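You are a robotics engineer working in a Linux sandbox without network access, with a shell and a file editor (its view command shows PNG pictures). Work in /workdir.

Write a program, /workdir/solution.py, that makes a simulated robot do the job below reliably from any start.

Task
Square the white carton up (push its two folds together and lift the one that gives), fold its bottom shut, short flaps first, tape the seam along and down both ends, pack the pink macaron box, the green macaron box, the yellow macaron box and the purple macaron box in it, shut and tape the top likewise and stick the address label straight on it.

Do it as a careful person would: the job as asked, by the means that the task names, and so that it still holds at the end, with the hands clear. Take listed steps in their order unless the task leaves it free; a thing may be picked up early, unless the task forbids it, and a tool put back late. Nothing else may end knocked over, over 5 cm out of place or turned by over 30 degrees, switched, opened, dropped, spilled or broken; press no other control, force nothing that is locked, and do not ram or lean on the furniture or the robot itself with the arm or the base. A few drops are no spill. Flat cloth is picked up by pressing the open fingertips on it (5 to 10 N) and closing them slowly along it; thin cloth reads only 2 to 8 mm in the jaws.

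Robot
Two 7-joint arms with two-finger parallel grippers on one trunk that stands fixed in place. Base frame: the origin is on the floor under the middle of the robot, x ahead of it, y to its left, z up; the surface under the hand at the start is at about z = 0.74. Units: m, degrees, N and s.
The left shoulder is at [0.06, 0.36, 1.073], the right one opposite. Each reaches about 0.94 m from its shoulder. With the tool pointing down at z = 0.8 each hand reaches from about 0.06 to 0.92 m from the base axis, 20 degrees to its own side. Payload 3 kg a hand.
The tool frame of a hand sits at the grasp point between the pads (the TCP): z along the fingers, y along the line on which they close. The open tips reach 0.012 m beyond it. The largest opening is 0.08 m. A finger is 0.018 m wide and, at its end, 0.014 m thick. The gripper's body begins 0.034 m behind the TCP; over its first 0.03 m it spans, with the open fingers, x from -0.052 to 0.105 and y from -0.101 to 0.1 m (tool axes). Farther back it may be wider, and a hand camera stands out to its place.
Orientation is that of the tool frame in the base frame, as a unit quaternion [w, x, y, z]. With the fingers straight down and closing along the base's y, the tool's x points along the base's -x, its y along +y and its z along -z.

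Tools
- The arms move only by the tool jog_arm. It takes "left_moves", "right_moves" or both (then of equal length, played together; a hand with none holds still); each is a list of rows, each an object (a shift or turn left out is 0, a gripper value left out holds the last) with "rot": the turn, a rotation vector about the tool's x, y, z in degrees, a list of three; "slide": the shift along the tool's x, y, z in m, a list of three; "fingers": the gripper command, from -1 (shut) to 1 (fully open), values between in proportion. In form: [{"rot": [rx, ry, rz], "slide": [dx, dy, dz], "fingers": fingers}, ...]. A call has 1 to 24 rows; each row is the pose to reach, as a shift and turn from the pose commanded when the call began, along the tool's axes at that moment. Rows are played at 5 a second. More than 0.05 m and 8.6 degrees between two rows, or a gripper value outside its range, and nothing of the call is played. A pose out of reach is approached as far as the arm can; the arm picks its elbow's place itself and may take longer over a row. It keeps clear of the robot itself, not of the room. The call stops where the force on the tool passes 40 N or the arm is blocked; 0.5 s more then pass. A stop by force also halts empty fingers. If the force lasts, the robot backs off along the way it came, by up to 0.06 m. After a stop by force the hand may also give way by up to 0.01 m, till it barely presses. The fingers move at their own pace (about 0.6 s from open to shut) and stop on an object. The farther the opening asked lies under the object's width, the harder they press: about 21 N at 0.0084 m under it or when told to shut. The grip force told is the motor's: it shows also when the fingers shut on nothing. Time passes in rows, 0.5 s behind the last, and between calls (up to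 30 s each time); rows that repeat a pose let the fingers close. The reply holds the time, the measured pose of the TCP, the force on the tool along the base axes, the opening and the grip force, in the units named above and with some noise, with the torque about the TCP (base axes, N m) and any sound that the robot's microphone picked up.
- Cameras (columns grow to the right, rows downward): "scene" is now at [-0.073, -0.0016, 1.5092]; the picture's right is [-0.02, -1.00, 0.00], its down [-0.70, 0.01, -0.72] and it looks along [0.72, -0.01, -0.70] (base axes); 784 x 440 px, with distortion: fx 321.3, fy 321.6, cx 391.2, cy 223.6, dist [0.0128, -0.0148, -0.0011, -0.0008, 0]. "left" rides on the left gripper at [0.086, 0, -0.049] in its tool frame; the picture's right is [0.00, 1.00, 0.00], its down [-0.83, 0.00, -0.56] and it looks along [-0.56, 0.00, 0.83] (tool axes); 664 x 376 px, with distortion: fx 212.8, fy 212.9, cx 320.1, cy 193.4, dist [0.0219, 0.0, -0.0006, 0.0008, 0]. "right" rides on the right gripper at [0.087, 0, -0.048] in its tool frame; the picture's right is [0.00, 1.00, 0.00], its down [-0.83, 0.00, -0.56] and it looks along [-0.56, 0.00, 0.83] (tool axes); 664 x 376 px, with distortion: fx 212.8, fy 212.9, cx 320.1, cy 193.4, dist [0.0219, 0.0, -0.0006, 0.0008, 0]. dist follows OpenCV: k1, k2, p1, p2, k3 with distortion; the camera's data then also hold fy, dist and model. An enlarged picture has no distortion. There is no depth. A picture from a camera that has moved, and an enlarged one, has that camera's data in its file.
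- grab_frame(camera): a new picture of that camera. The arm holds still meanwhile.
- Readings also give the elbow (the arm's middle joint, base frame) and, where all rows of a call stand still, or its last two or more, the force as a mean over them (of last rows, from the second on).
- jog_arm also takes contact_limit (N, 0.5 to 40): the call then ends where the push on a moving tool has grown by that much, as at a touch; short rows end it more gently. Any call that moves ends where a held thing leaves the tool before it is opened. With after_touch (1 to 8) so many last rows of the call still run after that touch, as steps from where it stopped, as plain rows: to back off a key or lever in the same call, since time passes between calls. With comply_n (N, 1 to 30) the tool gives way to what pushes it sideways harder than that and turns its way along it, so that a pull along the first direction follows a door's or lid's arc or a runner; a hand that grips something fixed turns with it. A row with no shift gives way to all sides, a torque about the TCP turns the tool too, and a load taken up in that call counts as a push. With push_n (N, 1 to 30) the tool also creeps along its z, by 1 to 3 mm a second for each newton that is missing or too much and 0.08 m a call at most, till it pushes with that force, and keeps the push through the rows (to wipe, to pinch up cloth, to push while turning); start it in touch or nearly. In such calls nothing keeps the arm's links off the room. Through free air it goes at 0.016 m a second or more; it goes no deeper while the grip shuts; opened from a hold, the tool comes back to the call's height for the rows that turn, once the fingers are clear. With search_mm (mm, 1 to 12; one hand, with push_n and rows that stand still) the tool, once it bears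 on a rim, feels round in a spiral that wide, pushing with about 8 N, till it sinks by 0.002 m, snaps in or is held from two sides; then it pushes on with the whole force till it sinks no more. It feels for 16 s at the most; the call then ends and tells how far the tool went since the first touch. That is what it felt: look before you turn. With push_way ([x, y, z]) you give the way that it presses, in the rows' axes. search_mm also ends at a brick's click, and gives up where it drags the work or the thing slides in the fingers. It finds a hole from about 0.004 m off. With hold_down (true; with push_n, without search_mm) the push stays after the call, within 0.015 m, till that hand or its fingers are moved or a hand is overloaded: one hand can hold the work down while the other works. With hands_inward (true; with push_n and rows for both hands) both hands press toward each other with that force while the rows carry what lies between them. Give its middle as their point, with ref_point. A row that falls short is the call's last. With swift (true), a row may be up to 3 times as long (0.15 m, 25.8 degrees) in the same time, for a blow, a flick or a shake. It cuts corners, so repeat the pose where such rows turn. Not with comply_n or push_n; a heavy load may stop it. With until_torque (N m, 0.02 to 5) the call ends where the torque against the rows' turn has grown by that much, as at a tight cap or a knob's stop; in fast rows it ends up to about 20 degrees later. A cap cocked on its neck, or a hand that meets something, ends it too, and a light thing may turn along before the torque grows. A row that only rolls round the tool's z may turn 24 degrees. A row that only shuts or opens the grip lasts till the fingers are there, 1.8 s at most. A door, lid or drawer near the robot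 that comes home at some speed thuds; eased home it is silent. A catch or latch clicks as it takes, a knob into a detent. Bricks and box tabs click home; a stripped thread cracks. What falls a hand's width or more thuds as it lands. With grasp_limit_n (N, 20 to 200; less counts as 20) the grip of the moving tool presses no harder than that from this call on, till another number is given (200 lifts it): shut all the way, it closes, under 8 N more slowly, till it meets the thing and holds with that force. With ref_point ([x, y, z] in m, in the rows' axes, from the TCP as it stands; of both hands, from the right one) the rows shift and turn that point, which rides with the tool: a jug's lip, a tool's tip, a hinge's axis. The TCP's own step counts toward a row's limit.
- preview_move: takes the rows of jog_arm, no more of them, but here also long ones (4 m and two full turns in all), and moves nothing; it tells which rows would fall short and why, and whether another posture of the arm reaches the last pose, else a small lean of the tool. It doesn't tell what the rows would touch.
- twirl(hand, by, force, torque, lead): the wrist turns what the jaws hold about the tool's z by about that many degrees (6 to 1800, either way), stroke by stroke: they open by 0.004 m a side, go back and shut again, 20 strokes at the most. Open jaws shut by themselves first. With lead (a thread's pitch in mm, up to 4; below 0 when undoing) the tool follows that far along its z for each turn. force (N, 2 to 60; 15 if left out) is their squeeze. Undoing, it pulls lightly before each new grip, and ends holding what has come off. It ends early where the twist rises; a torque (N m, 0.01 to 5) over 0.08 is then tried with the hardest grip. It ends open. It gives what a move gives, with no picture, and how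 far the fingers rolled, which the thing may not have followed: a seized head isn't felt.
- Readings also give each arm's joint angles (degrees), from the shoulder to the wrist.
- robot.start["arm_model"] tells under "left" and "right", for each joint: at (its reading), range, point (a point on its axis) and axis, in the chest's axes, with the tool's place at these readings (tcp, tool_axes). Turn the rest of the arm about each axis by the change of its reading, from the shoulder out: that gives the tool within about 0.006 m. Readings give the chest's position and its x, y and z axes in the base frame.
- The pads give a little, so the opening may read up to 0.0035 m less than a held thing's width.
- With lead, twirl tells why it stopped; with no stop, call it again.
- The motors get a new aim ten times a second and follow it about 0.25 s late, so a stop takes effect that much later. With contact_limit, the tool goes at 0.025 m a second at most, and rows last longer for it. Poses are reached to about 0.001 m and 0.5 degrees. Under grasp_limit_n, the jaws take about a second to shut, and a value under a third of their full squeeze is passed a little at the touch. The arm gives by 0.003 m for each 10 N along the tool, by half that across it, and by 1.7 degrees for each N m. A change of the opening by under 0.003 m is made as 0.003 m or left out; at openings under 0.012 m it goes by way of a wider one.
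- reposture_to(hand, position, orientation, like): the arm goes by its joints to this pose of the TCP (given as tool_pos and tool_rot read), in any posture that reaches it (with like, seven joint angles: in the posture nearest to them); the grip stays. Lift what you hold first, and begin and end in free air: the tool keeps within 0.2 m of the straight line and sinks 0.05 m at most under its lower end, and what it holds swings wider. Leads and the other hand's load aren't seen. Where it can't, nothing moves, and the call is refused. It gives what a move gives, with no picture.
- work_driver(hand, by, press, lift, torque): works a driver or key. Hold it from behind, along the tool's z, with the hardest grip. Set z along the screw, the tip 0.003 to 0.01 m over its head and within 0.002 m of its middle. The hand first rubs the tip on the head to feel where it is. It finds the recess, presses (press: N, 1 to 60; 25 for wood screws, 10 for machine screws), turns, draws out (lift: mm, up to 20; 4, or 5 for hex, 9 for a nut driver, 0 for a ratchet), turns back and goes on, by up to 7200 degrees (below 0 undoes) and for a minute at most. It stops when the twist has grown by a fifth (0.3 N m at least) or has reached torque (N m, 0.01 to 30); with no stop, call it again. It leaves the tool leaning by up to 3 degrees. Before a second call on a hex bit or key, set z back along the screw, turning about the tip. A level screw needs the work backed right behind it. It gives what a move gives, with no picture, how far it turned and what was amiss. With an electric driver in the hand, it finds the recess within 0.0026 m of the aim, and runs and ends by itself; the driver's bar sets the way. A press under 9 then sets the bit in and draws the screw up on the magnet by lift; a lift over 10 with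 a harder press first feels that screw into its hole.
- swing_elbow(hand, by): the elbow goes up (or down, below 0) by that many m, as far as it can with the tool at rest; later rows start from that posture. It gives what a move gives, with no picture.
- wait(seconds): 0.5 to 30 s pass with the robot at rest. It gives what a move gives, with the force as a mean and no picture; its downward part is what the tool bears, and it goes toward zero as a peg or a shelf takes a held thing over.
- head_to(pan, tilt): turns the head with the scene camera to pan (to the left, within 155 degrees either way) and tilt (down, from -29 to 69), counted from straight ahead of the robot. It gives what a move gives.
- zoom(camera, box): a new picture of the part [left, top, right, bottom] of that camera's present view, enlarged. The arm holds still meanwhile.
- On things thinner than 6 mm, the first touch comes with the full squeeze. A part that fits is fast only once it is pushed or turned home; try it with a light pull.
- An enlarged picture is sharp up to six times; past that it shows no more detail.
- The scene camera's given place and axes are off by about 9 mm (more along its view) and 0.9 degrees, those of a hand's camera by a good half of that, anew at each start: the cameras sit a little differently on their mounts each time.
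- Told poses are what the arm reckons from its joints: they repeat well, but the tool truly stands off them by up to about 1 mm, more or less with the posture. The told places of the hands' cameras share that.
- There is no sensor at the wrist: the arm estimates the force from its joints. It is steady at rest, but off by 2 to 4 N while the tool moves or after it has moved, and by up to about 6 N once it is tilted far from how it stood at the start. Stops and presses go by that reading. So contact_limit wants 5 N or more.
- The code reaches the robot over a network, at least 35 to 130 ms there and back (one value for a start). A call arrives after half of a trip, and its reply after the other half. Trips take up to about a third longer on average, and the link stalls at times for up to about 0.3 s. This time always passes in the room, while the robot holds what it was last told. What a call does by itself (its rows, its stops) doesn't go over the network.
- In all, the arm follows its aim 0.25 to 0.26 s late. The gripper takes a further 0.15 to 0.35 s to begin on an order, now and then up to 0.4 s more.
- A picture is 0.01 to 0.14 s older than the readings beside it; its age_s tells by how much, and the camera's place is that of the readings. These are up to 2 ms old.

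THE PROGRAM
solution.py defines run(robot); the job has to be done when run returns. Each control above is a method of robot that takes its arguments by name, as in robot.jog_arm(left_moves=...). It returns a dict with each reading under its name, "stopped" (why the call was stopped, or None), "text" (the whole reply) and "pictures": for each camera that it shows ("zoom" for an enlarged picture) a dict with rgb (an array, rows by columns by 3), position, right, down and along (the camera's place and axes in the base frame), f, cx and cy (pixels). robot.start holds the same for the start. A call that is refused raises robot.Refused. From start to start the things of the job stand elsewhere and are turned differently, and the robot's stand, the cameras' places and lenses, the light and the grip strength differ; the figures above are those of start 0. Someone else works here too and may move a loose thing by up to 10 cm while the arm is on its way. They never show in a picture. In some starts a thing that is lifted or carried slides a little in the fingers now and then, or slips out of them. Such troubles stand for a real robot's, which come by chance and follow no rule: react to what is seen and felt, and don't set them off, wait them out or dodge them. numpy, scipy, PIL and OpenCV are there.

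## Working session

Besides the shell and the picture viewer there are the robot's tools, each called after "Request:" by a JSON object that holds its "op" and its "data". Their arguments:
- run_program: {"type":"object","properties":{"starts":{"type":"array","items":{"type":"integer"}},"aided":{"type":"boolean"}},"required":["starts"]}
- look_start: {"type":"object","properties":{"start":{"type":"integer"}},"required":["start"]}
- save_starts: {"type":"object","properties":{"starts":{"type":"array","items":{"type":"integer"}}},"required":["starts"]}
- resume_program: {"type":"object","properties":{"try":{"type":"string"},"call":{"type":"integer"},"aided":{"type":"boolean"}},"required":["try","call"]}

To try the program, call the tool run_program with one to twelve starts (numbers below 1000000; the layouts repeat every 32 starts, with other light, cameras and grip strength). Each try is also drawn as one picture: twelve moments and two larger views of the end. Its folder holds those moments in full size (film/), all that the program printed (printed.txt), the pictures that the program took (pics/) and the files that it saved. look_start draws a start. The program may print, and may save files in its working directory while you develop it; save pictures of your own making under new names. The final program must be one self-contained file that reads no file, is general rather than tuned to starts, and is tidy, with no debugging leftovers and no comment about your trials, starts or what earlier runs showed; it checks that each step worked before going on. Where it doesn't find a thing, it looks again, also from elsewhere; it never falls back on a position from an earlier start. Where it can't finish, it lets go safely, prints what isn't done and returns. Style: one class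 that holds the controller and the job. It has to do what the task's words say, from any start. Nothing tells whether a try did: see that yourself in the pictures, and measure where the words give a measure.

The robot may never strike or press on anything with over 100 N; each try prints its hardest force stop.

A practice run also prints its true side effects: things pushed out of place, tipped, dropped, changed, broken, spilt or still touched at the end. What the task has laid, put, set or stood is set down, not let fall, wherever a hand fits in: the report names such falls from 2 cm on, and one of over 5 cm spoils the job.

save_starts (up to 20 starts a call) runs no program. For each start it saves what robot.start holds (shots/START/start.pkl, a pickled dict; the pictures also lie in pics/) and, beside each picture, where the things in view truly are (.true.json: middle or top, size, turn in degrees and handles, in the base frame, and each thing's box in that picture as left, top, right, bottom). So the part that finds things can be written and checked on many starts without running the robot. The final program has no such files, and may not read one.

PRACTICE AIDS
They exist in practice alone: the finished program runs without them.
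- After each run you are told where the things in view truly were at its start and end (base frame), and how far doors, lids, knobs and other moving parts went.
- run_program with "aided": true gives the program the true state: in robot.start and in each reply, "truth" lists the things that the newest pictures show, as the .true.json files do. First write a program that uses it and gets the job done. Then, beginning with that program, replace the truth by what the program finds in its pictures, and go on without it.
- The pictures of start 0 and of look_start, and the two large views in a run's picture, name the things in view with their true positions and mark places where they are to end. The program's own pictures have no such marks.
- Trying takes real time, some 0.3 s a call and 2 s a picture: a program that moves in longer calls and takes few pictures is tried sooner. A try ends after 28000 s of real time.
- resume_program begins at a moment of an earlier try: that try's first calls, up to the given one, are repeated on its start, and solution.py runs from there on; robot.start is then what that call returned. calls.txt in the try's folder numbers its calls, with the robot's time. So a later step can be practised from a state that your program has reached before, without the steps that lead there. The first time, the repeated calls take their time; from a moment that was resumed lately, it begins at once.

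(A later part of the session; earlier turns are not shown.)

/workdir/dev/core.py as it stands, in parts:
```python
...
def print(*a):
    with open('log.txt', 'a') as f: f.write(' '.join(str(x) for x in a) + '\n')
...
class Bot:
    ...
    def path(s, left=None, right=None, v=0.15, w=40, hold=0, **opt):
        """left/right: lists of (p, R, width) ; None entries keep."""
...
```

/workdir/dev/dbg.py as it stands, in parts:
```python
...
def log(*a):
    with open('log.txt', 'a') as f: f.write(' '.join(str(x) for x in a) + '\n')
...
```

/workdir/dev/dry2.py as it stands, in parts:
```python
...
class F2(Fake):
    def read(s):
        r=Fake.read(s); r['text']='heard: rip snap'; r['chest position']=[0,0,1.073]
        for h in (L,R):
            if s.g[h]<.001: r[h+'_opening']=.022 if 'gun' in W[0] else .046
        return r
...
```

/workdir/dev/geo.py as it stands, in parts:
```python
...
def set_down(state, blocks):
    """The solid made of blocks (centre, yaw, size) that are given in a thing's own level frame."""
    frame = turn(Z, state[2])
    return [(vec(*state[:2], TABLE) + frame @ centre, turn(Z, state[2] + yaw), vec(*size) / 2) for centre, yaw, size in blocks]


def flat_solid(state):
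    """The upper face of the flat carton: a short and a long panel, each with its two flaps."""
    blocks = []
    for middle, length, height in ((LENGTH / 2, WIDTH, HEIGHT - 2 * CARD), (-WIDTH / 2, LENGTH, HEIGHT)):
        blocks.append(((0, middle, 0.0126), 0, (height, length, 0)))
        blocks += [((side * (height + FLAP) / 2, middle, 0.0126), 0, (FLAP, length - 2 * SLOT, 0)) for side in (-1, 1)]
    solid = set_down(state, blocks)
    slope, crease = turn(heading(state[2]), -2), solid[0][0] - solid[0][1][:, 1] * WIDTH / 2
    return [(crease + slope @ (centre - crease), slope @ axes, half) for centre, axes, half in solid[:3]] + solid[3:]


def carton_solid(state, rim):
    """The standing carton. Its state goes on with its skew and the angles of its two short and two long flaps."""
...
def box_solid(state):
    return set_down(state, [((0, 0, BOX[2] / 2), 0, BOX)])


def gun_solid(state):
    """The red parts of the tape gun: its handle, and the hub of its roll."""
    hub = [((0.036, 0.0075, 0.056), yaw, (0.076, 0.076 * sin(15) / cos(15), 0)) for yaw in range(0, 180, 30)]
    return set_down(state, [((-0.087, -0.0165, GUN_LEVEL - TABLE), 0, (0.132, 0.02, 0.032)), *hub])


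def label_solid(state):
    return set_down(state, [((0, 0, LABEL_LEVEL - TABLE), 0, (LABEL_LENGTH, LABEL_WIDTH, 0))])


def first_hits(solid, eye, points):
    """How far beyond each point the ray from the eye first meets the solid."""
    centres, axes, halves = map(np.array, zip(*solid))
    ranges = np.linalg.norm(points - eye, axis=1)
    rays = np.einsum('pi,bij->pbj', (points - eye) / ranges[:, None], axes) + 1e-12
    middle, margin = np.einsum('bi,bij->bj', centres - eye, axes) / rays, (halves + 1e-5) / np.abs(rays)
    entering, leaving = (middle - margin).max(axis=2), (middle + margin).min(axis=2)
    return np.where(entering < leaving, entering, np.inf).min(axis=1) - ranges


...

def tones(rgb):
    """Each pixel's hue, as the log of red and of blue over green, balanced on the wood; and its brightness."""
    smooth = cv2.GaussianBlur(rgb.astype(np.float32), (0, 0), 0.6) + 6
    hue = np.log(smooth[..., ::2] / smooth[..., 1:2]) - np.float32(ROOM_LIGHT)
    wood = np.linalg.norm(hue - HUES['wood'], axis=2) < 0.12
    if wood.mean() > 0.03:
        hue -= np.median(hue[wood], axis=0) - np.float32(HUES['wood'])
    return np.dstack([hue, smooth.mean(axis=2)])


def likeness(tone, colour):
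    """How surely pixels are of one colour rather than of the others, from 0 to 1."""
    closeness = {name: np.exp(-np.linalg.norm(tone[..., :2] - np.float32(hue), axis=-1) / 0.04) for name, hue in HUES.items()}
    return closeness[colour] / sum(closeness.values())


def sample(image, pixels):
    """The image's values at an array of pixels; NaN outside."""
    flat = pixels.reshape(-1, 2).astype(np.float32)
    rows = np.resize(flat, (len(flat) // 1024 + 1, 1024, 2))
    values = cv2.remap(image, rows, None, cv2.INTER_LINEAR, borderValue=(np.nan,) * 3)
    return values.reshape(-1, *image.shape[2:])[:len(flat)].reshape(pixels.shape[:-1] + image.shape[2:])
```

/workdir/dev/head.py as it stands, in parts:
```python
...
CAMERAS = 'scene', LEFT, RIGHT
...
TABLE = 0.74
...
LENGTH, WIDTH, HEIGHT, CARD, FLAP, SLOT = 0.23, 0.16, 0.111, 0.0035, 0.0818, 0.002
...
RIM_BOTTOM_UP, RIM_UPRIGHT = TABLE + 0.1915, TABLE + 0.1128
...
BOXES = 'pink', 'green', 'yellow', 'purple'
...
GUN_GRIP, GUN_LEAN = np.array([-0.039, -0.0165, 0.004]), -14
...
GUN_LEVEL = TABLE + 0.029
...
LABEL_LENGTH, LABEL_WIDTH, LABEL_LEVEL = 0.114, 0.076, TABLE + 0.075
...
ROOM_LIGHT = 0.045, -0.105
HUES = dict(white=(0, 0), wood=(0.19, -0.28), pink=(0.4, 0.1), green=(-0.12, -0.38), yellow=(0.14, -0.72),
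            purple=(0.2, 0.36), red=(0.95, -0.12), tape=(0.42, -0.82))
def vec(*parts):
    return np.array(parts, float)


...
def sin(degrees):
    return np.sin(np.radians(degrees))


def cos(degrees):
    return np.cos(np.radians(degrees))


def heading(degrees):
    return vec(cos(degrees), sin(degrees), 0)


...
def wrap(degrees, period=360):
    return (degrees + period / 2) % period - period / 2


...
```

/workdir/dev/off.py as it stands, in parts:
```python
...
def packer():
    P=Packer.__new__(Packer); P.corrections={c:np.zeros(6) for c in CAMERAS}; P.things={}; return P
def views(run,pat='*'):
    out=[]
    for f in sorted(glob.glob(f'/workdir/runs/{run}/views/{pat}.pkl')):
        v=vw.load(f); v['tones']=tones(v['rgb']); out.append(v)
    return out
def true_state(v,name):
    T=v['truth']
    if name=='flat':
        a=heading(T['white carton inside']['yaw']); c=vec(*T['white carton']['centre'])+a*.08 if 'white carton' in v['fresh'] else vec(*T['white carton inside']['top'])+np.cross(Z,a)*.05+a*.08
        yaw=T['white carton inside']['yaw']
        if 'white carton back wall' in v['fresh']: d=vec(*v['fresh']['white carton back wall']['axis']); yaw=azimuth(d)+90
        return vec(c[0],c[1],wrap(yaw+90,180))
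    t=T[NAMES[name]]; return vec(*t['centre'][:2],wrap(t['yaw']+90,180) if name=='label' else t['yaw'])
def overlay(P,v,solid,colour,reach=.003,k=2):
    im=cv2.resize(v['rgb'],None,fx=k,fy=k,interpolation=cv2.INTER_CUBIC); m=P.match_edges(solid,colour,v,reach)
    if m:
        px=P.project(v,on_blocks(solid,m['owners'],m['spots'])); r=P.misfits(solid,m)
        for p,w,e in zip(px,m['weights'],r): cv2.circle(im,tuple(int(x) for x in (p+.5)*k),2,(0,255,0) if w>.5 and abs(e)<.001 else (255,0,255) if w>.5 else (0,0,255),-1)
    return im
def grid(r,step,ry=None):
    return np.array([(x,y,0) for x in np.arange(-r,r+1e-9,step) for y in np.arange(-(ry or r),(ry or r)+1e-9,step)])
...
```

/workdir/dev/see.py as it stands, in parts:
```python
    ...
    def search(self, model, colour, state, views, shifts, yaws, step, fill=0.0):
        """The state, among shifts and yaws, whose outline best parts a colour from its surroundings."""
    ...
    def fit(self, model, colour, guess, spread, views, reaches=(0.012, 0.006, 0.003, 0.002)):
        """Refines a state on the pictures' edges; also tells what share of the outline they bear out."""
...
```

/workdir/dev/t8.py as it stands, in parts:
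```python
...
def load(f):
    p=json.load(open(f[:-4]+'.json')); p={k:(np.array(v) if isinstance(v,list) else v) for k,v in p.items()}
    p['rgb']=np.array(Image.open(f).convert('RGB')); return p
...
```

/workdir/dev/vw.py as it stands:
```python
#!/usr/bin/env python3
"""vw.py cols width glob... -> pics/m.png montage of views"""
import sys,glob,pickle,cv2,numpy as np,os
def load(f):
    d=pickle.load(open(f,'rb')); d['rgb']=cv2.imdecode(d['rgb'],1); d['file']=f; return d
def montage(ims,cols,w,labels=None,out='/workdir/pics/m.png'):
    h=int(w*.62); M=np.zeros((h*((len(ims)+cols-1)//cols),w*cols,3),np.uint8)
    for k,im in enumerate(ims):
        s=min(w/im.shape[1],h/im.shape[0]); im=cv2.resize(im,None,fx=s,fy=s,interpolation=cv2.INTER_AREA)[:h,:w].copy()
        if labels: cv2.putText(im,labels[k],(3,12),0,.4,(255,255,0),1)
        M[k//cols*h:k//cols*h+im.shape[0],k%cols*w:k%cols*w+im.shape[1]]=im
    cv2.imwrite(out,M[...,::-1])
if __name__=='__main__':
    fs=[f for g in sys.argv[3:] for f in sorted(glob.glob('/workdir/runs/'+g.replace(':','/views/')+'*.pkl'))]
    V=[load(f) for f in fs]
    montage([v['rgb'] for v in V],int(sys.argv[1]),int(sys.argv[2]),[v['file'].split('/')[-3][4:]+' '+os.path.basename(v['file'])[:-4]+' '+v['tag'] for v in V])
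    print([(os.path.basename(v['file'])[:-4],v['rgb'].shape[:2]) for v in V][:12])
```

```bash
cd /workdir/dev; ./vw.py 2 800 025_start10:00[3-5] 025_start2:003 ; python3 - <<'E'
exec(open('off.py').read())
for v in views('026_start1'):
    print(os.path.basename(v['file'])[:-4],v['tag'],v['rgb'].shape[:2],end=' | ')
E
```

```text
[('004_scene', (443, 784)), ('005_scene', (443, 784))]
004_scene survey (443, 784) | 005_scene survey (443, 784) | 006_scene survey (443, 784) | 007_scene flat (443, 784) | 008_left flat (377, 664) | 009_right flat (377, 664) | 011_left calib (377, 664) | 012_right calib (377, 664) | 014_left calib (377, 664) | 015_right calib (377, 664) | 018_left hover flat (377, 664) | 019_right hover flat (377, 664) | 025_scene survey (443, 784) | 026_scene survey (443, 784) | 027_scene flat (443, 784) | 028_left flat (377, 664) | 029_right flat (377, 664) | 031_left hover flat (377, 664) | 032_right hover flat (377, 664) | 045_scene carton 0 0 (443, 784) | 046_left carton 0 0 (377, 664) | 047_right carton 0 0 (377, 664) | 066_scene carton 78 -13 (443, 784) | 067_left carton 78 -13 (377, 664) | 068_right carton 78 -13 (377, 664) | 081_scene carton 89 52 (443, 784) | 082_left carton 89 52 (377, 664) | 083_right carton 89 52 (377, 664) | 086_right carton 90 90 (377, 664) | 088_right hover gun (377, 664) | 095_right gun in hand (377, 664) | 096_scene gun in hand (443, 784) | 120_scene carton 90 90 (443, 784) | 121_left carton 90 90 (377, 664) | 122_right carton 90 90 (377, 664) | 131_scene carton 0 0 (443, 784) | 132_left carton 0 0 (377, 664) | 133_right carton 0 0 (377, 664) | 148_scene carton -58 -48 (443, 784) | 149_left carton -58 -48 (377, 664) | 150_right carton -58 -48 (377, 664) | 151_scene find pink (443, 784) | 153_left hover pink (377, 664) | 164_scene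 carton -58 -48 (443, 784) | 165_left carton -58 -48 (377, 664) | 166_right carton -58 -48 (377, 664) | 167_scene find green (443, 784) | 169_left hover green (377, 664) | 180_scene carton -58 -48 (443, 784) | 181_left carton -58 -48 (377, 664) | 182_right carton -58 -48 (377, 664) | 183_scene find yellow (443, 784) | 185_right hover yellow (377, 664) | 196_scene carton -58 -48 (443, 784) | 197_left carton -58 -48 (377, 664) | 198_right carton -58 -48 (377, 664) | 199_scene find purple (443, 784) | 201_right hover purple (377, 664) | 213_scene carton -58 -48 (443, 784) | 214_left carton -58 -48 (377, 664) | 215_right carton -58 -48 (377, 664) | 228_scene carton 78 -13 (443, 784) | 229_left carton 78 -13 (377, 664) | 230_right carton 78 -13 (377, 664) | 243_scene carton 89 52 (443, 784) | 244_left carton 89 52 (377, 664) | 245_right carton 89 52 (377, 664) | 248_right carton 90 90 (377, 664) | 250_right hover gun (377, 664) | 257_right gun in hand (377, 664) | 258_scene gun in hand (443, 784) | 281_scene carton 90 90 (443, 784) | 282_left carton 90 90 (377, 664) | 283_right carton 90 90 (377, 664) | 284_scene find label (443, 784) | 286_right hover label (377, 664) | 287_scene hover label (443, 784) | 293_scene label in hand (443, 784) | 294_left label in hand (377, 664) | 295_right label in hand (377, 664) | 312_scene carton 90 90 (443, 784) | 313_left carton 90 90 (377, 664) | 314_right carton 90 90 (377, 664) | 
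```

View /workdir/pics/m.png

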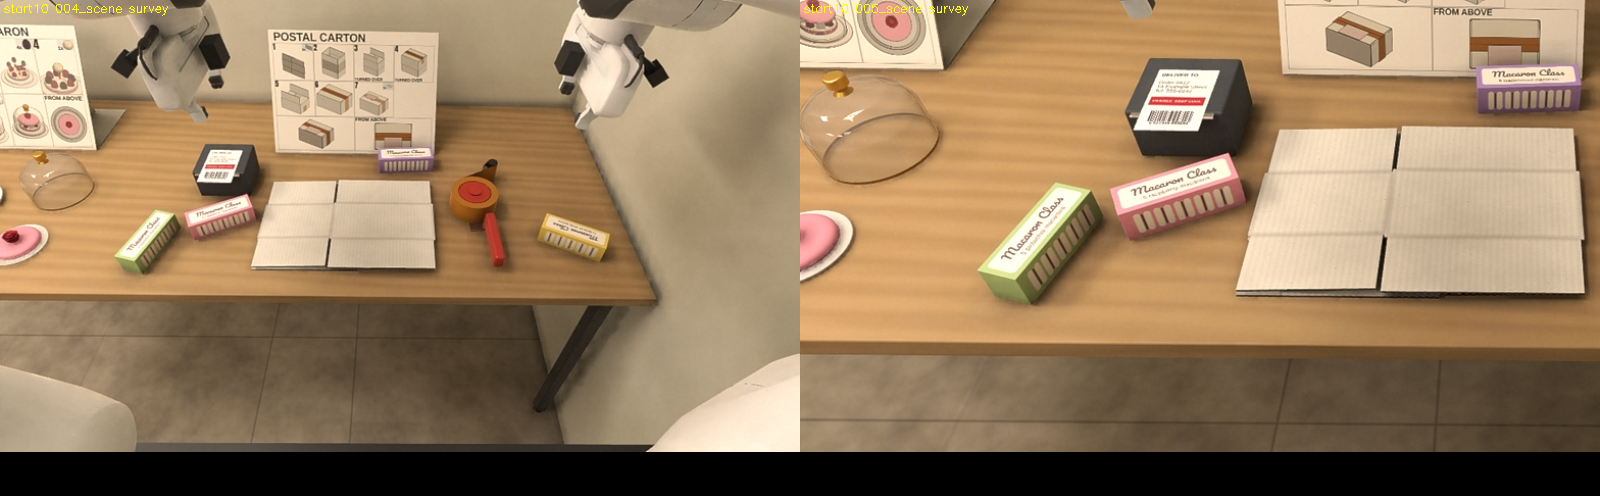

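```bash
cd /workdir/dev; ./vw.py 3 560 026_start1:086 026_start1:088 026_start1:153 026_start1:185 026_start1:28[67] 026_start1:29[345]; ls ../runs/028_start0/views | tr '\n' ' '
```

```text
[('086_right', (377, 664)), ('088_right', (377, 664)), ('153_left', (377, 664)), ('185_right', (377, 664)), ('286_right', (377, 664)), ('287_scene', (443, 784)), ('293_scene', (443, 784)), ('294_left', (377, 664)), ('295_right', (377, 664))]
004_scene.pkl 005_scene.pkl 006_scene.pkl 007_scene.pkl 008_left.pkl 009_right.pkl 011_left.pkl 012_right.pkl 014_left.pkl 015_right.pkl 019_left.pkl 022_left.pkl 023_right.pkl 029_scene.pkl 030_scene.pkl 031_scene.pkl 032_left.pkl 033_right.pkl 035_left.pkl 036_right.pkl 049_scene.pkl 050_left.pkl 051_right.pkl 070_scene.pkl 071_left.pkl 072_right.pkl 086_scene.pkl 087_left.pkl 088_right.pkl 091_right.pkl 093_right.pkl 101_right.pkl 102_scene.pkl 
```

View /workdir/pics/m.png

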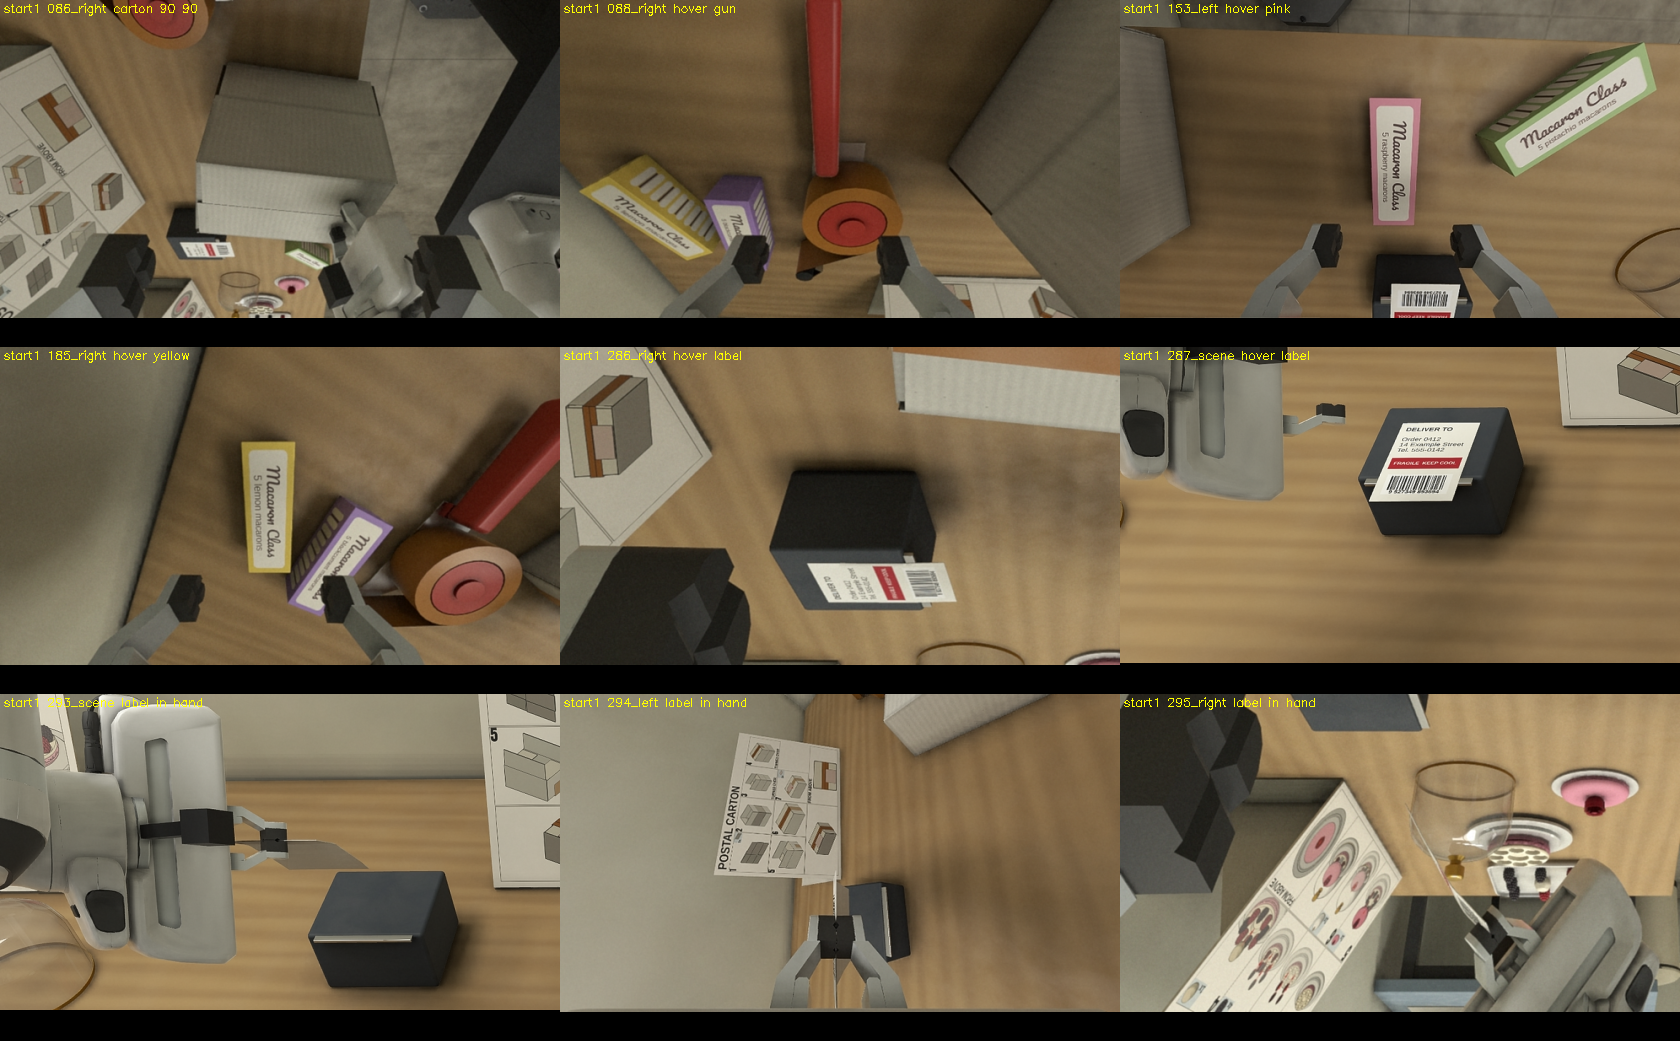

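```bash
cd /workdir/dev; python3 - <<'E'
s=open('geo.py').read()
s=s.replace("blocks.append(((0, middle, 0.0126), 0, (height, length, 0)))","blocks.append(((0, middle, 0.0126), 0, (height, length + CARD, 0)))")
open('geo.py','w').write(s)
E
cat > t9.py <<'E'
exec(open('off.py').read())
for r in sorted(set(x.split('/')[-2] for x in glob.glob('/workdir/runs/02[5-8]_start*/views'))):
    V=[v for v in views(r,'0[01]*') if v['tag'] in('flat','calib')]
    if len(V)<7: continue
    P=packer(); t=true_state(V[0],'flat'); t0=time.time()
    def model(s):
        P.corrections=dict(zip(CAMERAS,s[3:].reshape(3,6))); return flat_solid(s)
    g=P.search(flat_solid,'white',vec(.65,0,0),V[:1],grid(.2,.012),range(-30,31,5),.012)
    g,sh0=P.fit(flat_solid,'white',g,vec(.05,.05,10),V[:1])
    sp=vec(.05,.05,10,*[.007]*3,*[.7]*3,*([.004]*3+[.4]*3)*2)
    s,sh=P.fit(model,'white',vec(*g,*np.zeros(18)),sp,V[:7],(.025,.015,.008,.004,.002,.002))
    print(r,'%.1fs'%(time.time()-t0),(g-t)*[1000,1000,1],(s[:3]-t)*[1000,1000,1],'%.2f %.2f'%(sh0,sh))
    pickle.dump(P.corrections,open('/tmp/cal_%s.pkl'%r.split('_')[1],'wb'))
E
python3 t9.py
cat >> off.py <<'E'
def cal(r):
    P=packer(); P.corrections=pickle.load(open('/tmp/cal_%s.pkl'%r.split('_')[1],'rb')); return P
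ALL=sorted(set(x.split('/')[-2] for x in glob.glob('/workdir/runs/02[5-9]_start*/views')+glob.glob('/workdir/runs/0[3-9]*_start*/views')))
def tagged(r,*tags): return [v for v in (vw.load(f) for f in sorted(glob.glob(f'/workdir/runs/{r}/views/*.pkl'))) if any(v['tag'].startswith(t) for t in tags) and v.update(tones=tones(v['rgb'])) is None]
E
cat > t11.py <<'E'
exec(open('off.py').read())
def gun2(state,d):
    u,v,z,L,W,H,hu,hv,hz,hr=d
    hub = [((hu, hv, hz), yaw, (2*hr, 2*hr * sin(15) / cos(15), 0)) for yaw in range(0, 180, 30)]
    return set_down(state, [((u, v, z), 0, (L, W, H)), *hub])
D=[];ims=[]
for r in ALL:
    P=cal(r); V=tagged(r,'hover gun')[:1]
    if not V: continue
    t=true_state(V[0],'gun'); V+=[v for v in tagged(r,'survey')[2:3]]
    d0=vec(-.087,-.0165,.029,.132,.02,.032,.036,.0075,.056,.038)
    s,sh=P.fit(lambda d:gun2(t,d),'red',d0,np.full(10,.005),V,(.008,.005,.003,.002))
    print(r,t,(s*1000).round(1),'%.2f'%sh); D.append(s)
    if len(ims)<4: ims+=[overlay(P,v,gun2(t,s),'red') for v in V]
print(np.median(D,0)*1000); vw.montage(ims,2,800)
E
python3 t11.py
```

```text
025_start0 1.2s [-6.11  8.96 -0.28] [0.64 0.46 0.27] 0.99 0.94
025_start10 1.2s [15.71 20.08 -0.41] [0.9  0.01 0.54] 0.81 0.94
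025_start12 1.2s [-28.41  -4.04  -0.07] [-1.16  0.69  0.51] 0.61 0.93
025_start13 1.2s [-13.52  12.75   0.56] [0.7  0.93 0.39] 0.62 0.96
025_start2 1.2s [-6.16  5.61  0.02] [0.39 1.14 0.4 ] 0.92 0.92
025_start7 1.2s [-3.41  3.7  -0.24] [0.05 1.75 0.28] 0.92 0.91
026_start0 1.2s [-6.18  8.94 -0.28] [0.46 0.66 0.2 ] 0.99 0.94
026_start1 1.4s [-9.03 -8.74  0.16] [ 1.05  0.06 -0.26] 0.70 0.91
026_start10 1.3s [15.69 20.06 -0.44] [ 0.6  -0.19  0.55] 0.81 0.95
026_start13 1.2s [-13.53  12.77   0.55] [0.72 1.05 0.32] 0.62 0.96
026_start4 1.2s [22.94  1.49 -0.16] [ 1.08  0.38 -1.01] 0.48 0.85
027_start0 1.3s [-6.11  8.95 -0.27] [0.63 0.3  0.21] 0.99 0.94
027_start10 1.3s [15.71 20.03 -0.43] [ 0.54 -0.25  0.53] 0.80 0.95
027_start13 1.3s [-13.46  12.74   0.54] [0.83 1.07 0.32] 0.61 0.95
027_start4 1.2s [22.95  1.49 -0.16] [ 1.07  0.37 -1.  ] 0.48 0.85
028_start0 1.2s [-6.18  8.95 -0.28] [0.45 0.61 0.21] 0.99 0.94
028_start13 1.2s [-13.65  12.78   0.53] [0.76 1.06 0.33] 0.61 0.94
028_start2 1.2s [-6.21  5.7   0.01] [0.5  1.1  0.34] 0.94 0.92
025_start10 [ 0.66 -0.2   2.  ] [-83.9 -18.8  29.3 128.3  20.3  28.1  35.7   9.6  56.6  36. ] 0.98
025_start12 [ 0.61 -0.25 -2.  ] [-83.9 -18.8  28.7 129.6  20.3  28.   41.5   9.9  51.   36.5] 0.95
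025_start13 [ 0.71 -0.25  2.  ] [-84.3 -17.3  29.2 128.4  20.3  27.6  37.1  10.2  55.   35.7] 0.96
025_start2 [ 0.67 -0.26  0.  ] [-77.3 -21.1  17.9 133.4  22.2  23.3  44.2   8.2  48.6  37.7] 0.91
025_start7 [ 0.65 -0.29 -5.  ] [-85.4 -16.   28.  128.3  20.3  29.2  40.1  10.2  51.7  37.3] 0.97
026_start0 [ 0.68 -0.24 -3.  ] [-76.7 -19.5  22.5 132.3  21.1  27.3  40.5   9.8  52.9  36.8] 0.95
026_start1 [ 0.66 -0.2   2.  ] [-94.1 -15.3  36.5 126.7  18.8  31.7  34.1   9.3  54.3  36.2] 0.95
026_start13 [ 0.71 -0.25  2.  ] [-84.1 -17.4  28.7 129.6  20.3  27.5  38.2  10.2  53.8  35.6] 0.97
026_start4 [ 0.75 -0.2  -3.  ] [-99.6 -15.7  42.2 129.1  18.2  35.2  31.4   8.5  56.8  35.5] 0.89
027_start0 [ 0.68 -0.24 -3.  ] [-76.6 -19.4  22.7 131.8  21.   27.6  42.5   9.7  52.3  37.2] 0.92
027_start13 [ 0.71 -0.25  2.  ] [-83.7 -17.5  28.6 128.4  20.2  28.   37.2  10.4  54.8  35.6] 0.96
027_start4 [ 0.75 -0.2  -3.  ] [-98.6 -16.   41.1 128.8  18.2  35.6  31.6   8.4  56.4  35.5] 0.87
028_start0 [ 0.68 -0.24 -3.  ] [-77.6 -19.2  23.4 132.   21.   27.2  40.5   9.9  53.1  36.7] 0.90
028_start13 [ 0.71 -0.25  2.  ] [-86.2 -17.1  30.2 130.5  20.4  26.3  37.5  10.4  54.5  35.5] 0.95
028_start2 [ 0.67 -0.26  0.  ] [-79.2 -20.7  18.5 130.4  22.   23.7  44.5   8.   47.6  37.6] 0.90
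[-83.93 -17.49  28.67 129.6   20.33  27.62  38.17   9.82  53.84  36.22]
```

View /workdir/pics/m.png

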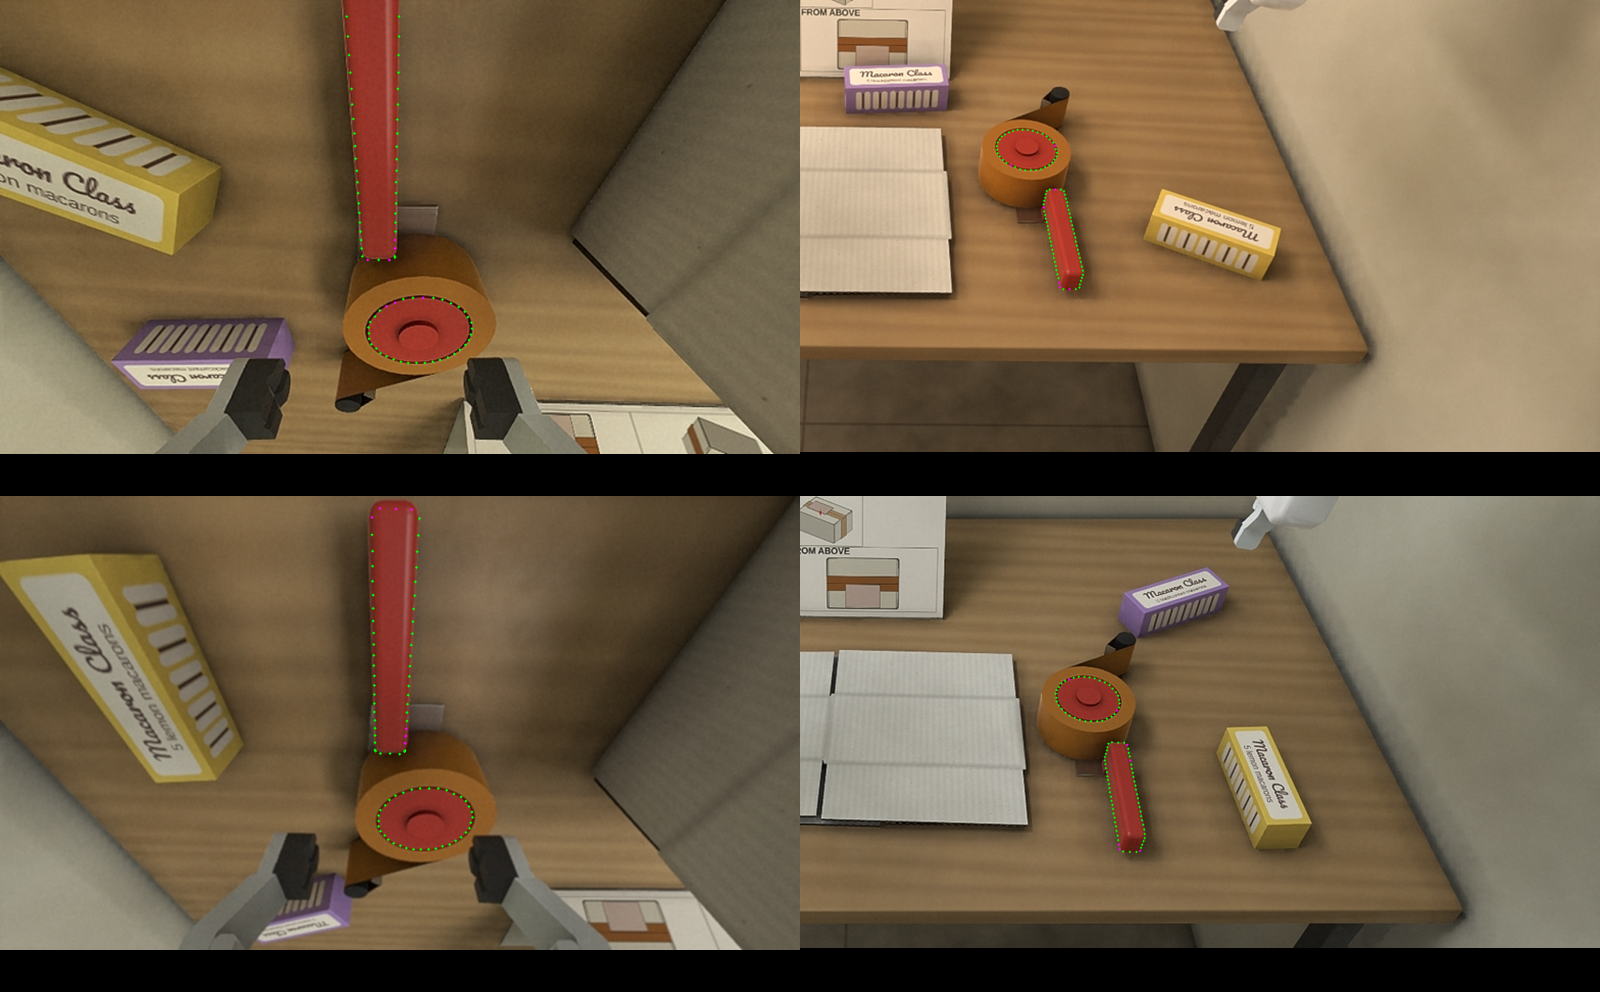

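```bash
cd /workdir/dev; python3 - <<'E'
s=open('geo.py').read()
s=s.replace("hub = [((0.036, 0.0075, 0.056), yaw, (0.076, 0.076 * sin(15) / cos(15), 0)) for yaw in range(0, 180, 30)]","hub = [((0.038, 0.0105, 0.054), yaw, (0.0724, 0.0194, 0)) for yaw in range(0, 180, 30)]")
s=s.replace("((-0.087, -0.0165, GUN_LEVEL - TABLE), 0, (0.132, 0.02, 0.032))","((-0.084, GUN_GRIP[1], GUN_LEVEL - TABLE), 0, (0.13, 0.0203, 0.028))")
s=s.replace('''def first_hits(''','''# For each loose thing: its solid, its colour, the yaws it may have, and how wide a gap the print on it leaves in that colour.
LOOKS = {'flat': (flat_solid, 'white', range(-40, 41, 8), 0), 'gun': (gun_solid, 'red', range(-60, 61, 8), 0),
         'label': (label_solid, 'white', range(-50, 51, 10), 0.02),
         **{name: (box_solid, name, range(-90, 90, 10), 0.04) for name in BOXES}}


def grid(x_reach, y_reach, step):
    return np.array([(x, y, 0) for x in np.arange(-x_reach, x_reach + 1e-6, step) for y in np.arange(-y_reach, y_reach + 1e-6, step)])


def first_hits(''')
open('geo.py','w').write(s)
s=open('off.py').read()
i=s.index('def grid'); j=s.index('RUNS=')
open('off.py','w').write(s[:i]+s[j:])
E
cat > find.py <<'E'

    # ------------------------------------------------------------------ finding things

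    def locate(self, name, views, middle, x_reach, y_reach):
        """The state of a thing within reach of a place, and the share of its outline that the pictures bear out."""
        model, colour, yaws, fill = LOOKS[name]
        state = self.search(model, colour, vec(*middle[:2], 0), views, grid(x_reach, y_reach, 0.01), yaws, 0.012, fill)
        state = self.search(model, colour, state, views, grid(0.02, 0.02, 0.004), state[2] + np.arange(-9, 10, 3), 0.005, fill)
        return self.fit(model, colour, state, vec(0.02, 0.02, 10), views, (0.008, 0.004, 0.002))
E
cat > t12.py <<'E'
exec(open('off.py').read())
done=set()
for r in ALL:
    if r.split('_')[1] in done: continue
    done.add(r.split('_')[1])
    P=cal(r); V=views(r,'00[56]*'); t0=time.time(); out=[]
    for name in LOOKS:
        t=true_state(V[0],name)
        C=[P.locate(name,[V[0 if y>0 else 1]],vec(.68,y,0),.25,.17) for y in (-.48,-.16,.16,.48)]
        C.sort(key=lambda c:-c[1]); s,sh=C[0]; e=s-t
        oth=[c[1] for c in C if np.linalg.norm((c[0]-s)[:2])>.02]
        out.append('%s %.0f,%.0f,%.0f %.2f/%.2f'%(name[:3],e[0]*1000,e[1]*1000,wrap(e[2],180),sh,max(oth)))
    print(r[4:],'%.0fs'%(time.time()-t0),' | '.join(out))
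E
python3 t12.py
```

```text
start0 9s fla 1,1,0 0.97/0.16 | gun 1,-1,0 0.92/0.19 | lab -243,64,-36 0.56/0.50 | pin -1,1,0 0.89/0.10 | gre -4,1,0 1.00/0.05 | yel 6,-1,1 0.84/0.02 | pur 7,1,1 1.00/0.20
start10 9s fla 1,-0,0 0.99/0.39 | gun 0,-2,0 0.98/0.20 | lab -167,-40,-63 0.59/0.50 | pin -2,1,1 1.00/0.37 | gre -3,0,1 0.99/0.07 | yel 5,-1,1 0.73/0.19 | pur 3,1,1 0.98/0.10
start12 8s fla -1,1,0 0.98/0.15 | gun 0,-1,1 0.96/0.16 | lab -196,-164,11 0.47/0.45 | pin -4,-0,1 1.00/0.01 | gre -6,3,1 0.99/0.05 | yel 4,-2,1 0.86/0.18 | pur 6,2,1 1.00/0.41
start13 9s fla 1,1,0 0.97/0.17 | gun 0,-0,0 0.93/0.14 | lab -102,-444,3 0.48/0.48 | pin -1,3,1 0.84/0.11 | gre -0,2,0 0.88/0.30 | yel 5,1,-0 0.42/0.11 | pur 5,-0,-0 1.00/0.34
start2 8s fla 1,1,0 0.97/0.44 | gun -1,-0,0 0.93/0.19 | lab -197,-481,26 0.49/0.40 | pin -0,2,0 1.00/0.17 | gre -0,2,0 1.00/0.18 | yel 1,-0,-0 1.00/0.04 | pur 2,-0,-0 1.00/0.16
start7 9s fla 1,2,0 0.98/0.33 | gun -2,1,-0 0.93/0.37 | lab -236,-511,41 0.41/0.40 | pin 0,3,0 1.00/0.21 | gre -1,3,0 0.96/0.40 | yel 1,-0,0 0.97/0.11 | pur 2,-0,1 1.00/0.00
start1 9s fla 2,0,-0 0.98/0.27 | gun -4,-2,-0 0.93/0.21 | lab -81,-787,27 0.55/0.52 | pin 3,2,-0 1.00/0.30 | gre 3,2,-1 1.00/0.16 | yel -2,-3,-0 0.88/0.16 | pur -1,-2,-0 1.00/0.00
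start4 9s fla 1,1,-1 0.99/0.16 | gun -6,-4,-1 0.94/0.19 | lab 105,-394,-31 0.48/0.39 | pin 6,2,-1 1.00/0.03 | gre 10,2,-1 1.00/0.11 | yel -7,0,-1 0.97/0.47 | pur -6,-3,-0 0.99/0.06
```

```bash
cd /workdir/dev; python3 - <<'E'
s=open('geo.py').read()
old=s[s.index("def tones(rgb)"):s.index("def sample(")]
new='''def tones(rgb):
    """Each pixel's hue, as the log of red and of blue over green, and its brightness; both balanced on the wood."""
    smooth = cv2.GaussianBlur(rgb.astype(np.float32), (0, 0), 0.6) + 6
    hue, brightness = np.log(smooth[..., ::2] / smooth[..., 1:2]) - np.float32(ROOM_LIGHT), smooth.mean(axis=2)
    wood = np.linalg.norm(hue - HUES['wood'], axis=2) < 0.12
    if wood.mean() < 0.03:
        return np.dstack([hue, brightness / np.median(brightness)])
    return np.dstack([hue - np.median(hue[wood], axis=0) + np.float32(HUES['wood']), brightness / np.median(brightness[wood])])


def likeness(tone, colour):
    """How surely pixels are of one colour rather than of the others, from 0 to 1. Paper is a bright white."""
    if colour == 'paper':
        return likeness(tone, 'white') * np.clip((tone[..., 2] - 0.8) / 0.4, 0, 1)
    closeness = {name: np.exp(-np.linalg.norm(tone[..., :2] - np.float32(hue), axis=-1) / 0.04) for name, hue in HUES.items()}
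    return closeness[colour] / sum(closeness.values())


'''
s=s.replace(old,new).replace("'label': (label_solid, 'white'","'label': (label_solid, 'paper'")
open('geo.py','w').write(s)
E
cat > t13.py <<'E'
exec(open('off.py').read())
done=set(); ims=[]
for r in ALL:
    if r.split('_')[1] in done: continue
    done.add(r.split('_')[1])
    P=cal(r); V=views(r,'00[56]*'); t0=time.time(); out=[]
    for name in ['label']:
        t=true_state(V[0],name)
        C=[P.locate(name,[V[0 if y>0 else 1]],vec(.68,y,0),.25,.17) for y in (-.48,-.16,.16,.48)]
        C.sort(key=lambda c:-c[1]); s,sh=C[0]; e=s-t
        oth=[c[1] for c in C if np.linalg.norm((c[0]-s)[:2])>.02]
        out.append('%s %.0f,%.0f,%.0f %.2f/%.2f'%(name[:3],e[0]*1000,e[1]*1000,wrap(e[2],180),sh,max(oth)))
    print(r[4:],'%.0fs'%(time.time()-t0),' | '.join(out))
    if r in('025_start13',):
        ims+=[overlay(P,V[0],label_solid(s),'paper'),overlay(P,V[1],box_solid(true_state(V[0],'yellow')),'yellow',.008)]
vw.montage(ims,2,800)
E
python3 t13.py
```

```text
start0 1s lab -2,4,-0 0.80/0.50
start10 1s lab -3,2,1 0.66/0.49
start12 1s lab -5,3,0 0.83/0.45
start13 1s lab -3,2,1 0.59/0.48
start2 1s lab -0,4,0 0.80/0.49
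start7 1s lab 0,4,-1 0.80/0.41
start1 1s lab 2,1,-1 0.80/0.45
start4 1s lab 6,-1,-1 0.77/0.44
```

View /workdir/pics/m.png

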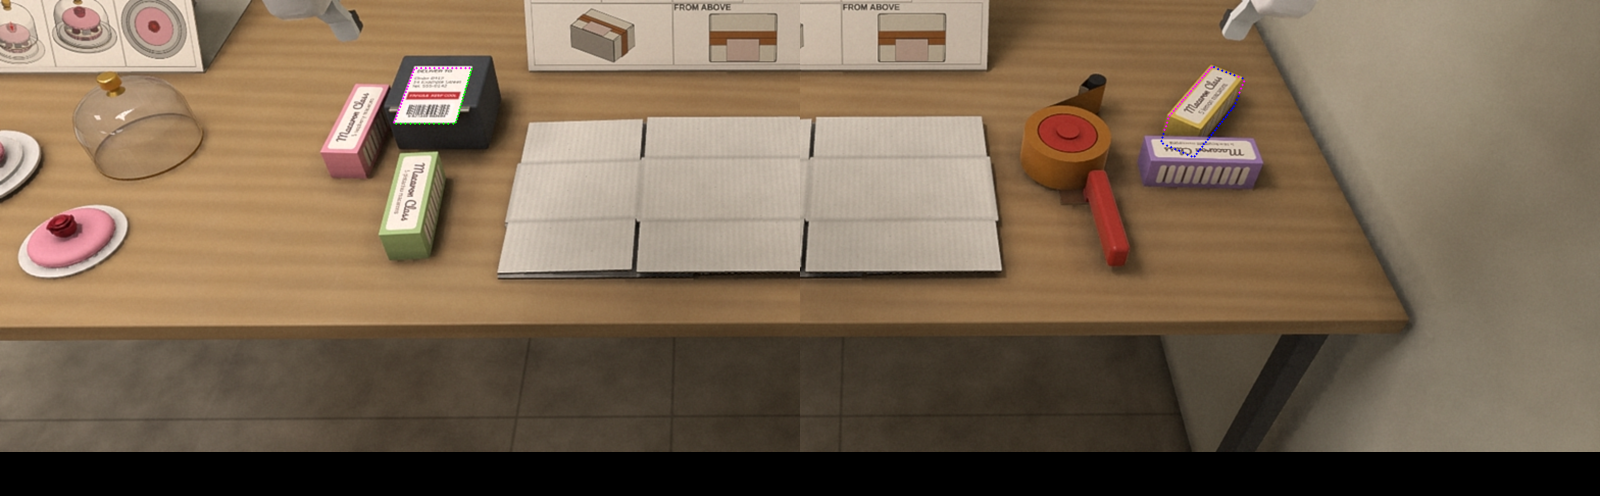

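```bash
cd /workdir/dev; cat > t14.py <<'E'
exec(open('off.py').read())
done=set()
for r in ALL:
    if r.split('_')[1] in done: continue
    done.add(r.split('_')[1])
    P=cal(r); V=views(r,'005*')+tagged(r,'hover label','find label'); t=true_state(V[0],'label')
    m=lambda s:set_down(s, [((0, 0, LABEL_LEVEL - TABLE+s[5]), 0, (s[3], s[4], 0))])
    s,sh=P.fit(m,'paper',vec(*t,.116,.078,0),vec(.01,.01,3,.005,.005,.003),V,(.008,.005,.003,.002))
    print(r,len(V),(s[:3]-t)*[1000,1000,1],s[3:]*1000,sh)
print(V[0]['truth']['address label'])
E
python3 t14.py
cat >> off.py <<'E'
def true_carton(v):
    T = v['fresh']; i = T['white carton inside']; a = heading(i['yaw']); p = vec(*i['top']) * [1, 1, 0]
    th = [T[k]['now'] if 'back' not in k else 180 - T[k]['now'] for k in ('white carton left wall', 'white carton right wall', 'white carton back wall') if k in T]
    th = th[0] if th else 90
    m = np.cross(Z, a) * (1 if v['guess'][2] == RIM_BOTTOM_UP else -1)
    if 'white carton' in T: m = np.cross(Z, a) * np.sign(np.cross(Z, a) @ (p - T['white carton']['centre']))
    return vec(*(p + .08 * (a * cos(th) + m * (sin(th) - 1)))[:2], wrap(i['yaw'] - 20, 180) + 20, th)
def groups(V):
    G=[]
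    for v in V:
        if G and v['n']==G[-1][-1]['n']+1: G[-1].append(v)
        else: G.append([v])
    return G
E
cat > t15.py <<'E'
exec(open('off.py').read())
ims=[]
for r in ['026_start1','028_start0','028_start13','027_start4','027_start10']:
    P=cal(r)
    for V in groups(tagged(r,'carton')):
        t0=time.time(); c,yaw,rim=V[0]['guess']; sh_,lo=map(int,V[0]['tag'].split()[1:])
        try: t=true_carton(V[-1])
        except KeyError: continue
        m=lambda s:carton_solid(s,rim)
        g=vec(*c[:2],yaw,0,sh_,sh_,lo,lo)
        g=P.search(m,'white',g,V,grid(.03,.03,.005),yaw+np.arange(-8,9,4),.008)
        s,sh=P.fit(m,'white',g,vec(.02,.02,10,3,10,10,10,10),V,(.012,.008,.004,.002))
        print(r[4:],V[0]['n'],V[0]['tag'][7:],'%.1fs'%(time.time()-t0),'guess',(vec(*c[:2],yaw)-t[:3])*[1000,1000,1],'err',((s[:3]-t[:3])*[1000,1000,1]).round(1),'skew %.1f/%.1f'%(s[3],t[3]-90),s[4:].round(0),'%.2f'%sh)
        if r=='026_start1' and V[0]['n'] in (66,148,281): ims+=[overlay(P,v,m(s),'white') for v in V]
vw.montage(ims,3,600)
E
python3 t15.py
```

```text
025_start0 1 [-0.95  3.66  0.51] [116.77  77.77   0.11] 1.0
025_start10 1 [-1.38  2.32  0.74] [117.82  77.81   0.08] 1.0
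025_start12 1 [-3.06  2.48  1.05] [116.93  77.55  -0.16] 1.0
025_start13 1 [-0.58  2.75  0.58] [118.56  77.83   0.21] 1.0
025_start2 1 [0.39 3.41 0.37] [116.54  77.18   0.21] 1.0
025_start7 1 [ 1.15  3.64 -0.03] [116.92  77.92   0.35] 1.0
026_start1 4 [ 4.31  1.14 -0.17] [117.15  77.19  -0.89] 0.95173025
026_start4 1 [ 6.82 -0.6  -0.81] [117.47  77.26   0.79] 1.0
{'name': 'address label', 'centre': [0.752, 0.393, 0.815], 'size': [0.076, 0.114, 0.0], 'yaw': -67.0, 'tilt': 0, 'foot_top_z': [0.814, 0.816]}
start1 45 0 0 0.8s guess [-19.29   6.38  -9.  ] err [ 0.3  0.2 -0.7] skew 0.9/0.5 [-1. -0. -1. -2.] 0.62
start1 66 78 -13 0.8s guess [-3.85  0.38  0.  ] err [-1.1 -0.8 -0.3] skew -2.0/-2.3 [ 71.  68. -11. -14.] 0.58
start1 81 89 52 0.7s guess [ 0.14 -0.03  0.  ] err [ 1.8 -0.2 -0.3] skew -2.3/-2.4 [90. 87. 53. 50.] 0.49
start1 86 90 90 0.3s guess [0. 0. 0.] err [ 1.3  1.8 -0.5] skew -2.6/-2.4 [90. 90. 92. 99.] 0.65
start1 120 90 90 0.7s guess [-1.99 -0.94 -1.  ] err [ 0.8 -1.2 -0.8] skew -1.1/-2.4 [90. 93. 88. 90.] 0.50
start1 131 0 0 0.7s guess [-0.62  0.05  0.  ] err [ 1.1 -1.4 -0.6] skew 3.3/-2.4 [ 2.  3. -1.  2.] 0.65
start1 148 -58 -48 0.7s guess [-5.29 -0.37  2.  ] err [-0.2 -0.6 -0.8] skew 2.5/-2.4 [-54. -56. -45. -46.] 0.65
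start1 164 -58 -48 0.7s guess [0. 0. 0.] err [ 0.  -0.6 -0.8] skew 2.5/-2.4 [-54. -56. -45. -46.] 0.66
start1 180 -58 -48 0.7s guess [0. 0. 0.] err [ 0.1 -0.3 -0.8] skew 2.5/-2.4 [-54. -55. -45. -45.] 0.65
start1 196 -58 -48 0.7s guess [0. 0. 0.] err [ 0.2 -0.7 -0.8] skew 2.6/-2.4 [-54. -56. -45. -46.] 0.66
start1 213 -58 -48 0.7s guess [-2.99  0.06  1.  ] err [-0.3 -0.5  0.1] skew 2.4/-2.4 [-54. -55. -45. -45.] 0.63
start1 228 78 -13 0.7s guess [-1.31 -0.49  0.  ] err [ 0.4 -0.4 -0.5] skew 2.5/-2.4 [ 74.  77. -13. -13.] 0.59
start1 243 89 52 0.7s guess [0. 0. 0.] err [ 1.   0.2 -0.5] skew 2.6/-2.4 [90. 87. 53. 50.] 0.59
start1 248 90 90 0.2s guess [0. 0. 0.] err [ 0.4  1.1 -0.6] skew 2.6/-2.4 [90. 90. 90. 99.] 0.58
start1 281 90 90 0.6s guess [-1.  0.  0.] err [-0.2 -0.8 -0.7] skew 2.8/-2.4 [90. 90. 91. 87.] 0.61
start1 312 90 90 0.6s guess [ 0. -1.  0.] err [-0.2 -0.6 -0.8] skew 2.8/-2.4 [90. 90. 90. 87.] 0.59
start0 49 0 0 0.7s guess [-5.44 -2.53  5.  ] err [0.7 1.2 0.3] skew 0.4/0.5 [-3.  0. -2. -1.] 0.70
start0 70 78 -13 0.7s guess [-2.94  0.63  0.  ] err [ 0.5 -0.7  0.6] skew -2.6/-2.4 [ 72.  68. -15. -13.] 0.67
start0 86 89 52 0.7s guess [-1.  2.  0.] err [0.5 1.3 0.3] skew -2.4/-2.4 [88. 85. 55. 50.] 0.54
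start0 91 90 90 0.2s guess [ 0. -1.  0.] err [0.4 1.1 0.7] skew -2.4/-2.4 [91. 90. 90. 87.] 0.65
start13 48 0 0 0.7s guess [-18.06   7.87  -9.  ] err [0.4 0.  0.3] skew 0.6/0.1 [-1. -0. -2. -2.] 0.70
start13 69 78 -13 0.7s guess [ 5.06 -3.37  0.  ] err [ 0.8 -0.4  0.9] skew -2.2/-2.4 [ 72.  71. -14. -13.] 0.72
start13 85 89 52 0.7s guess [1. 1. 0.] err [1.9 1.1 0.9] skew -2.1/-2.4 [89. 86. 52. 50.] 0.60
start13 90 90 90 0.3s guess [0. 0. 0.] err [2.2 2.4 0.9] skew -1.9/-2.4 [90. 90. 89. 77.] 0.51
start4 45 0 0 0.7s guess [-18.88   7.4   -9.  ] err [ 1.   0.6 -1. ] skew 0.1/-0.2 [-2. -0. -1. -2.] 0.61
start4 66 78 -13 0.7s guess [ 3.52 -0.82  0.56] err [ 1.5 -0.3 -0.4] skew -2.0/-1.9 [ 72.  70. -14. -12.] 0.63
start4 81 89 52 0.7s guess [-0.34  0.77  0.  ] err [ 1.3  1.  -0.9] skew -1.9/-2.4 [89. 86. 52. 51.] 0.58
start4 86 90 90 0.2s guess [0. 0. 0.] err [ 1.7  1.8 -1. ] skew -2.1/-2.4 [89. 90. 91. 86.] 0.59
```

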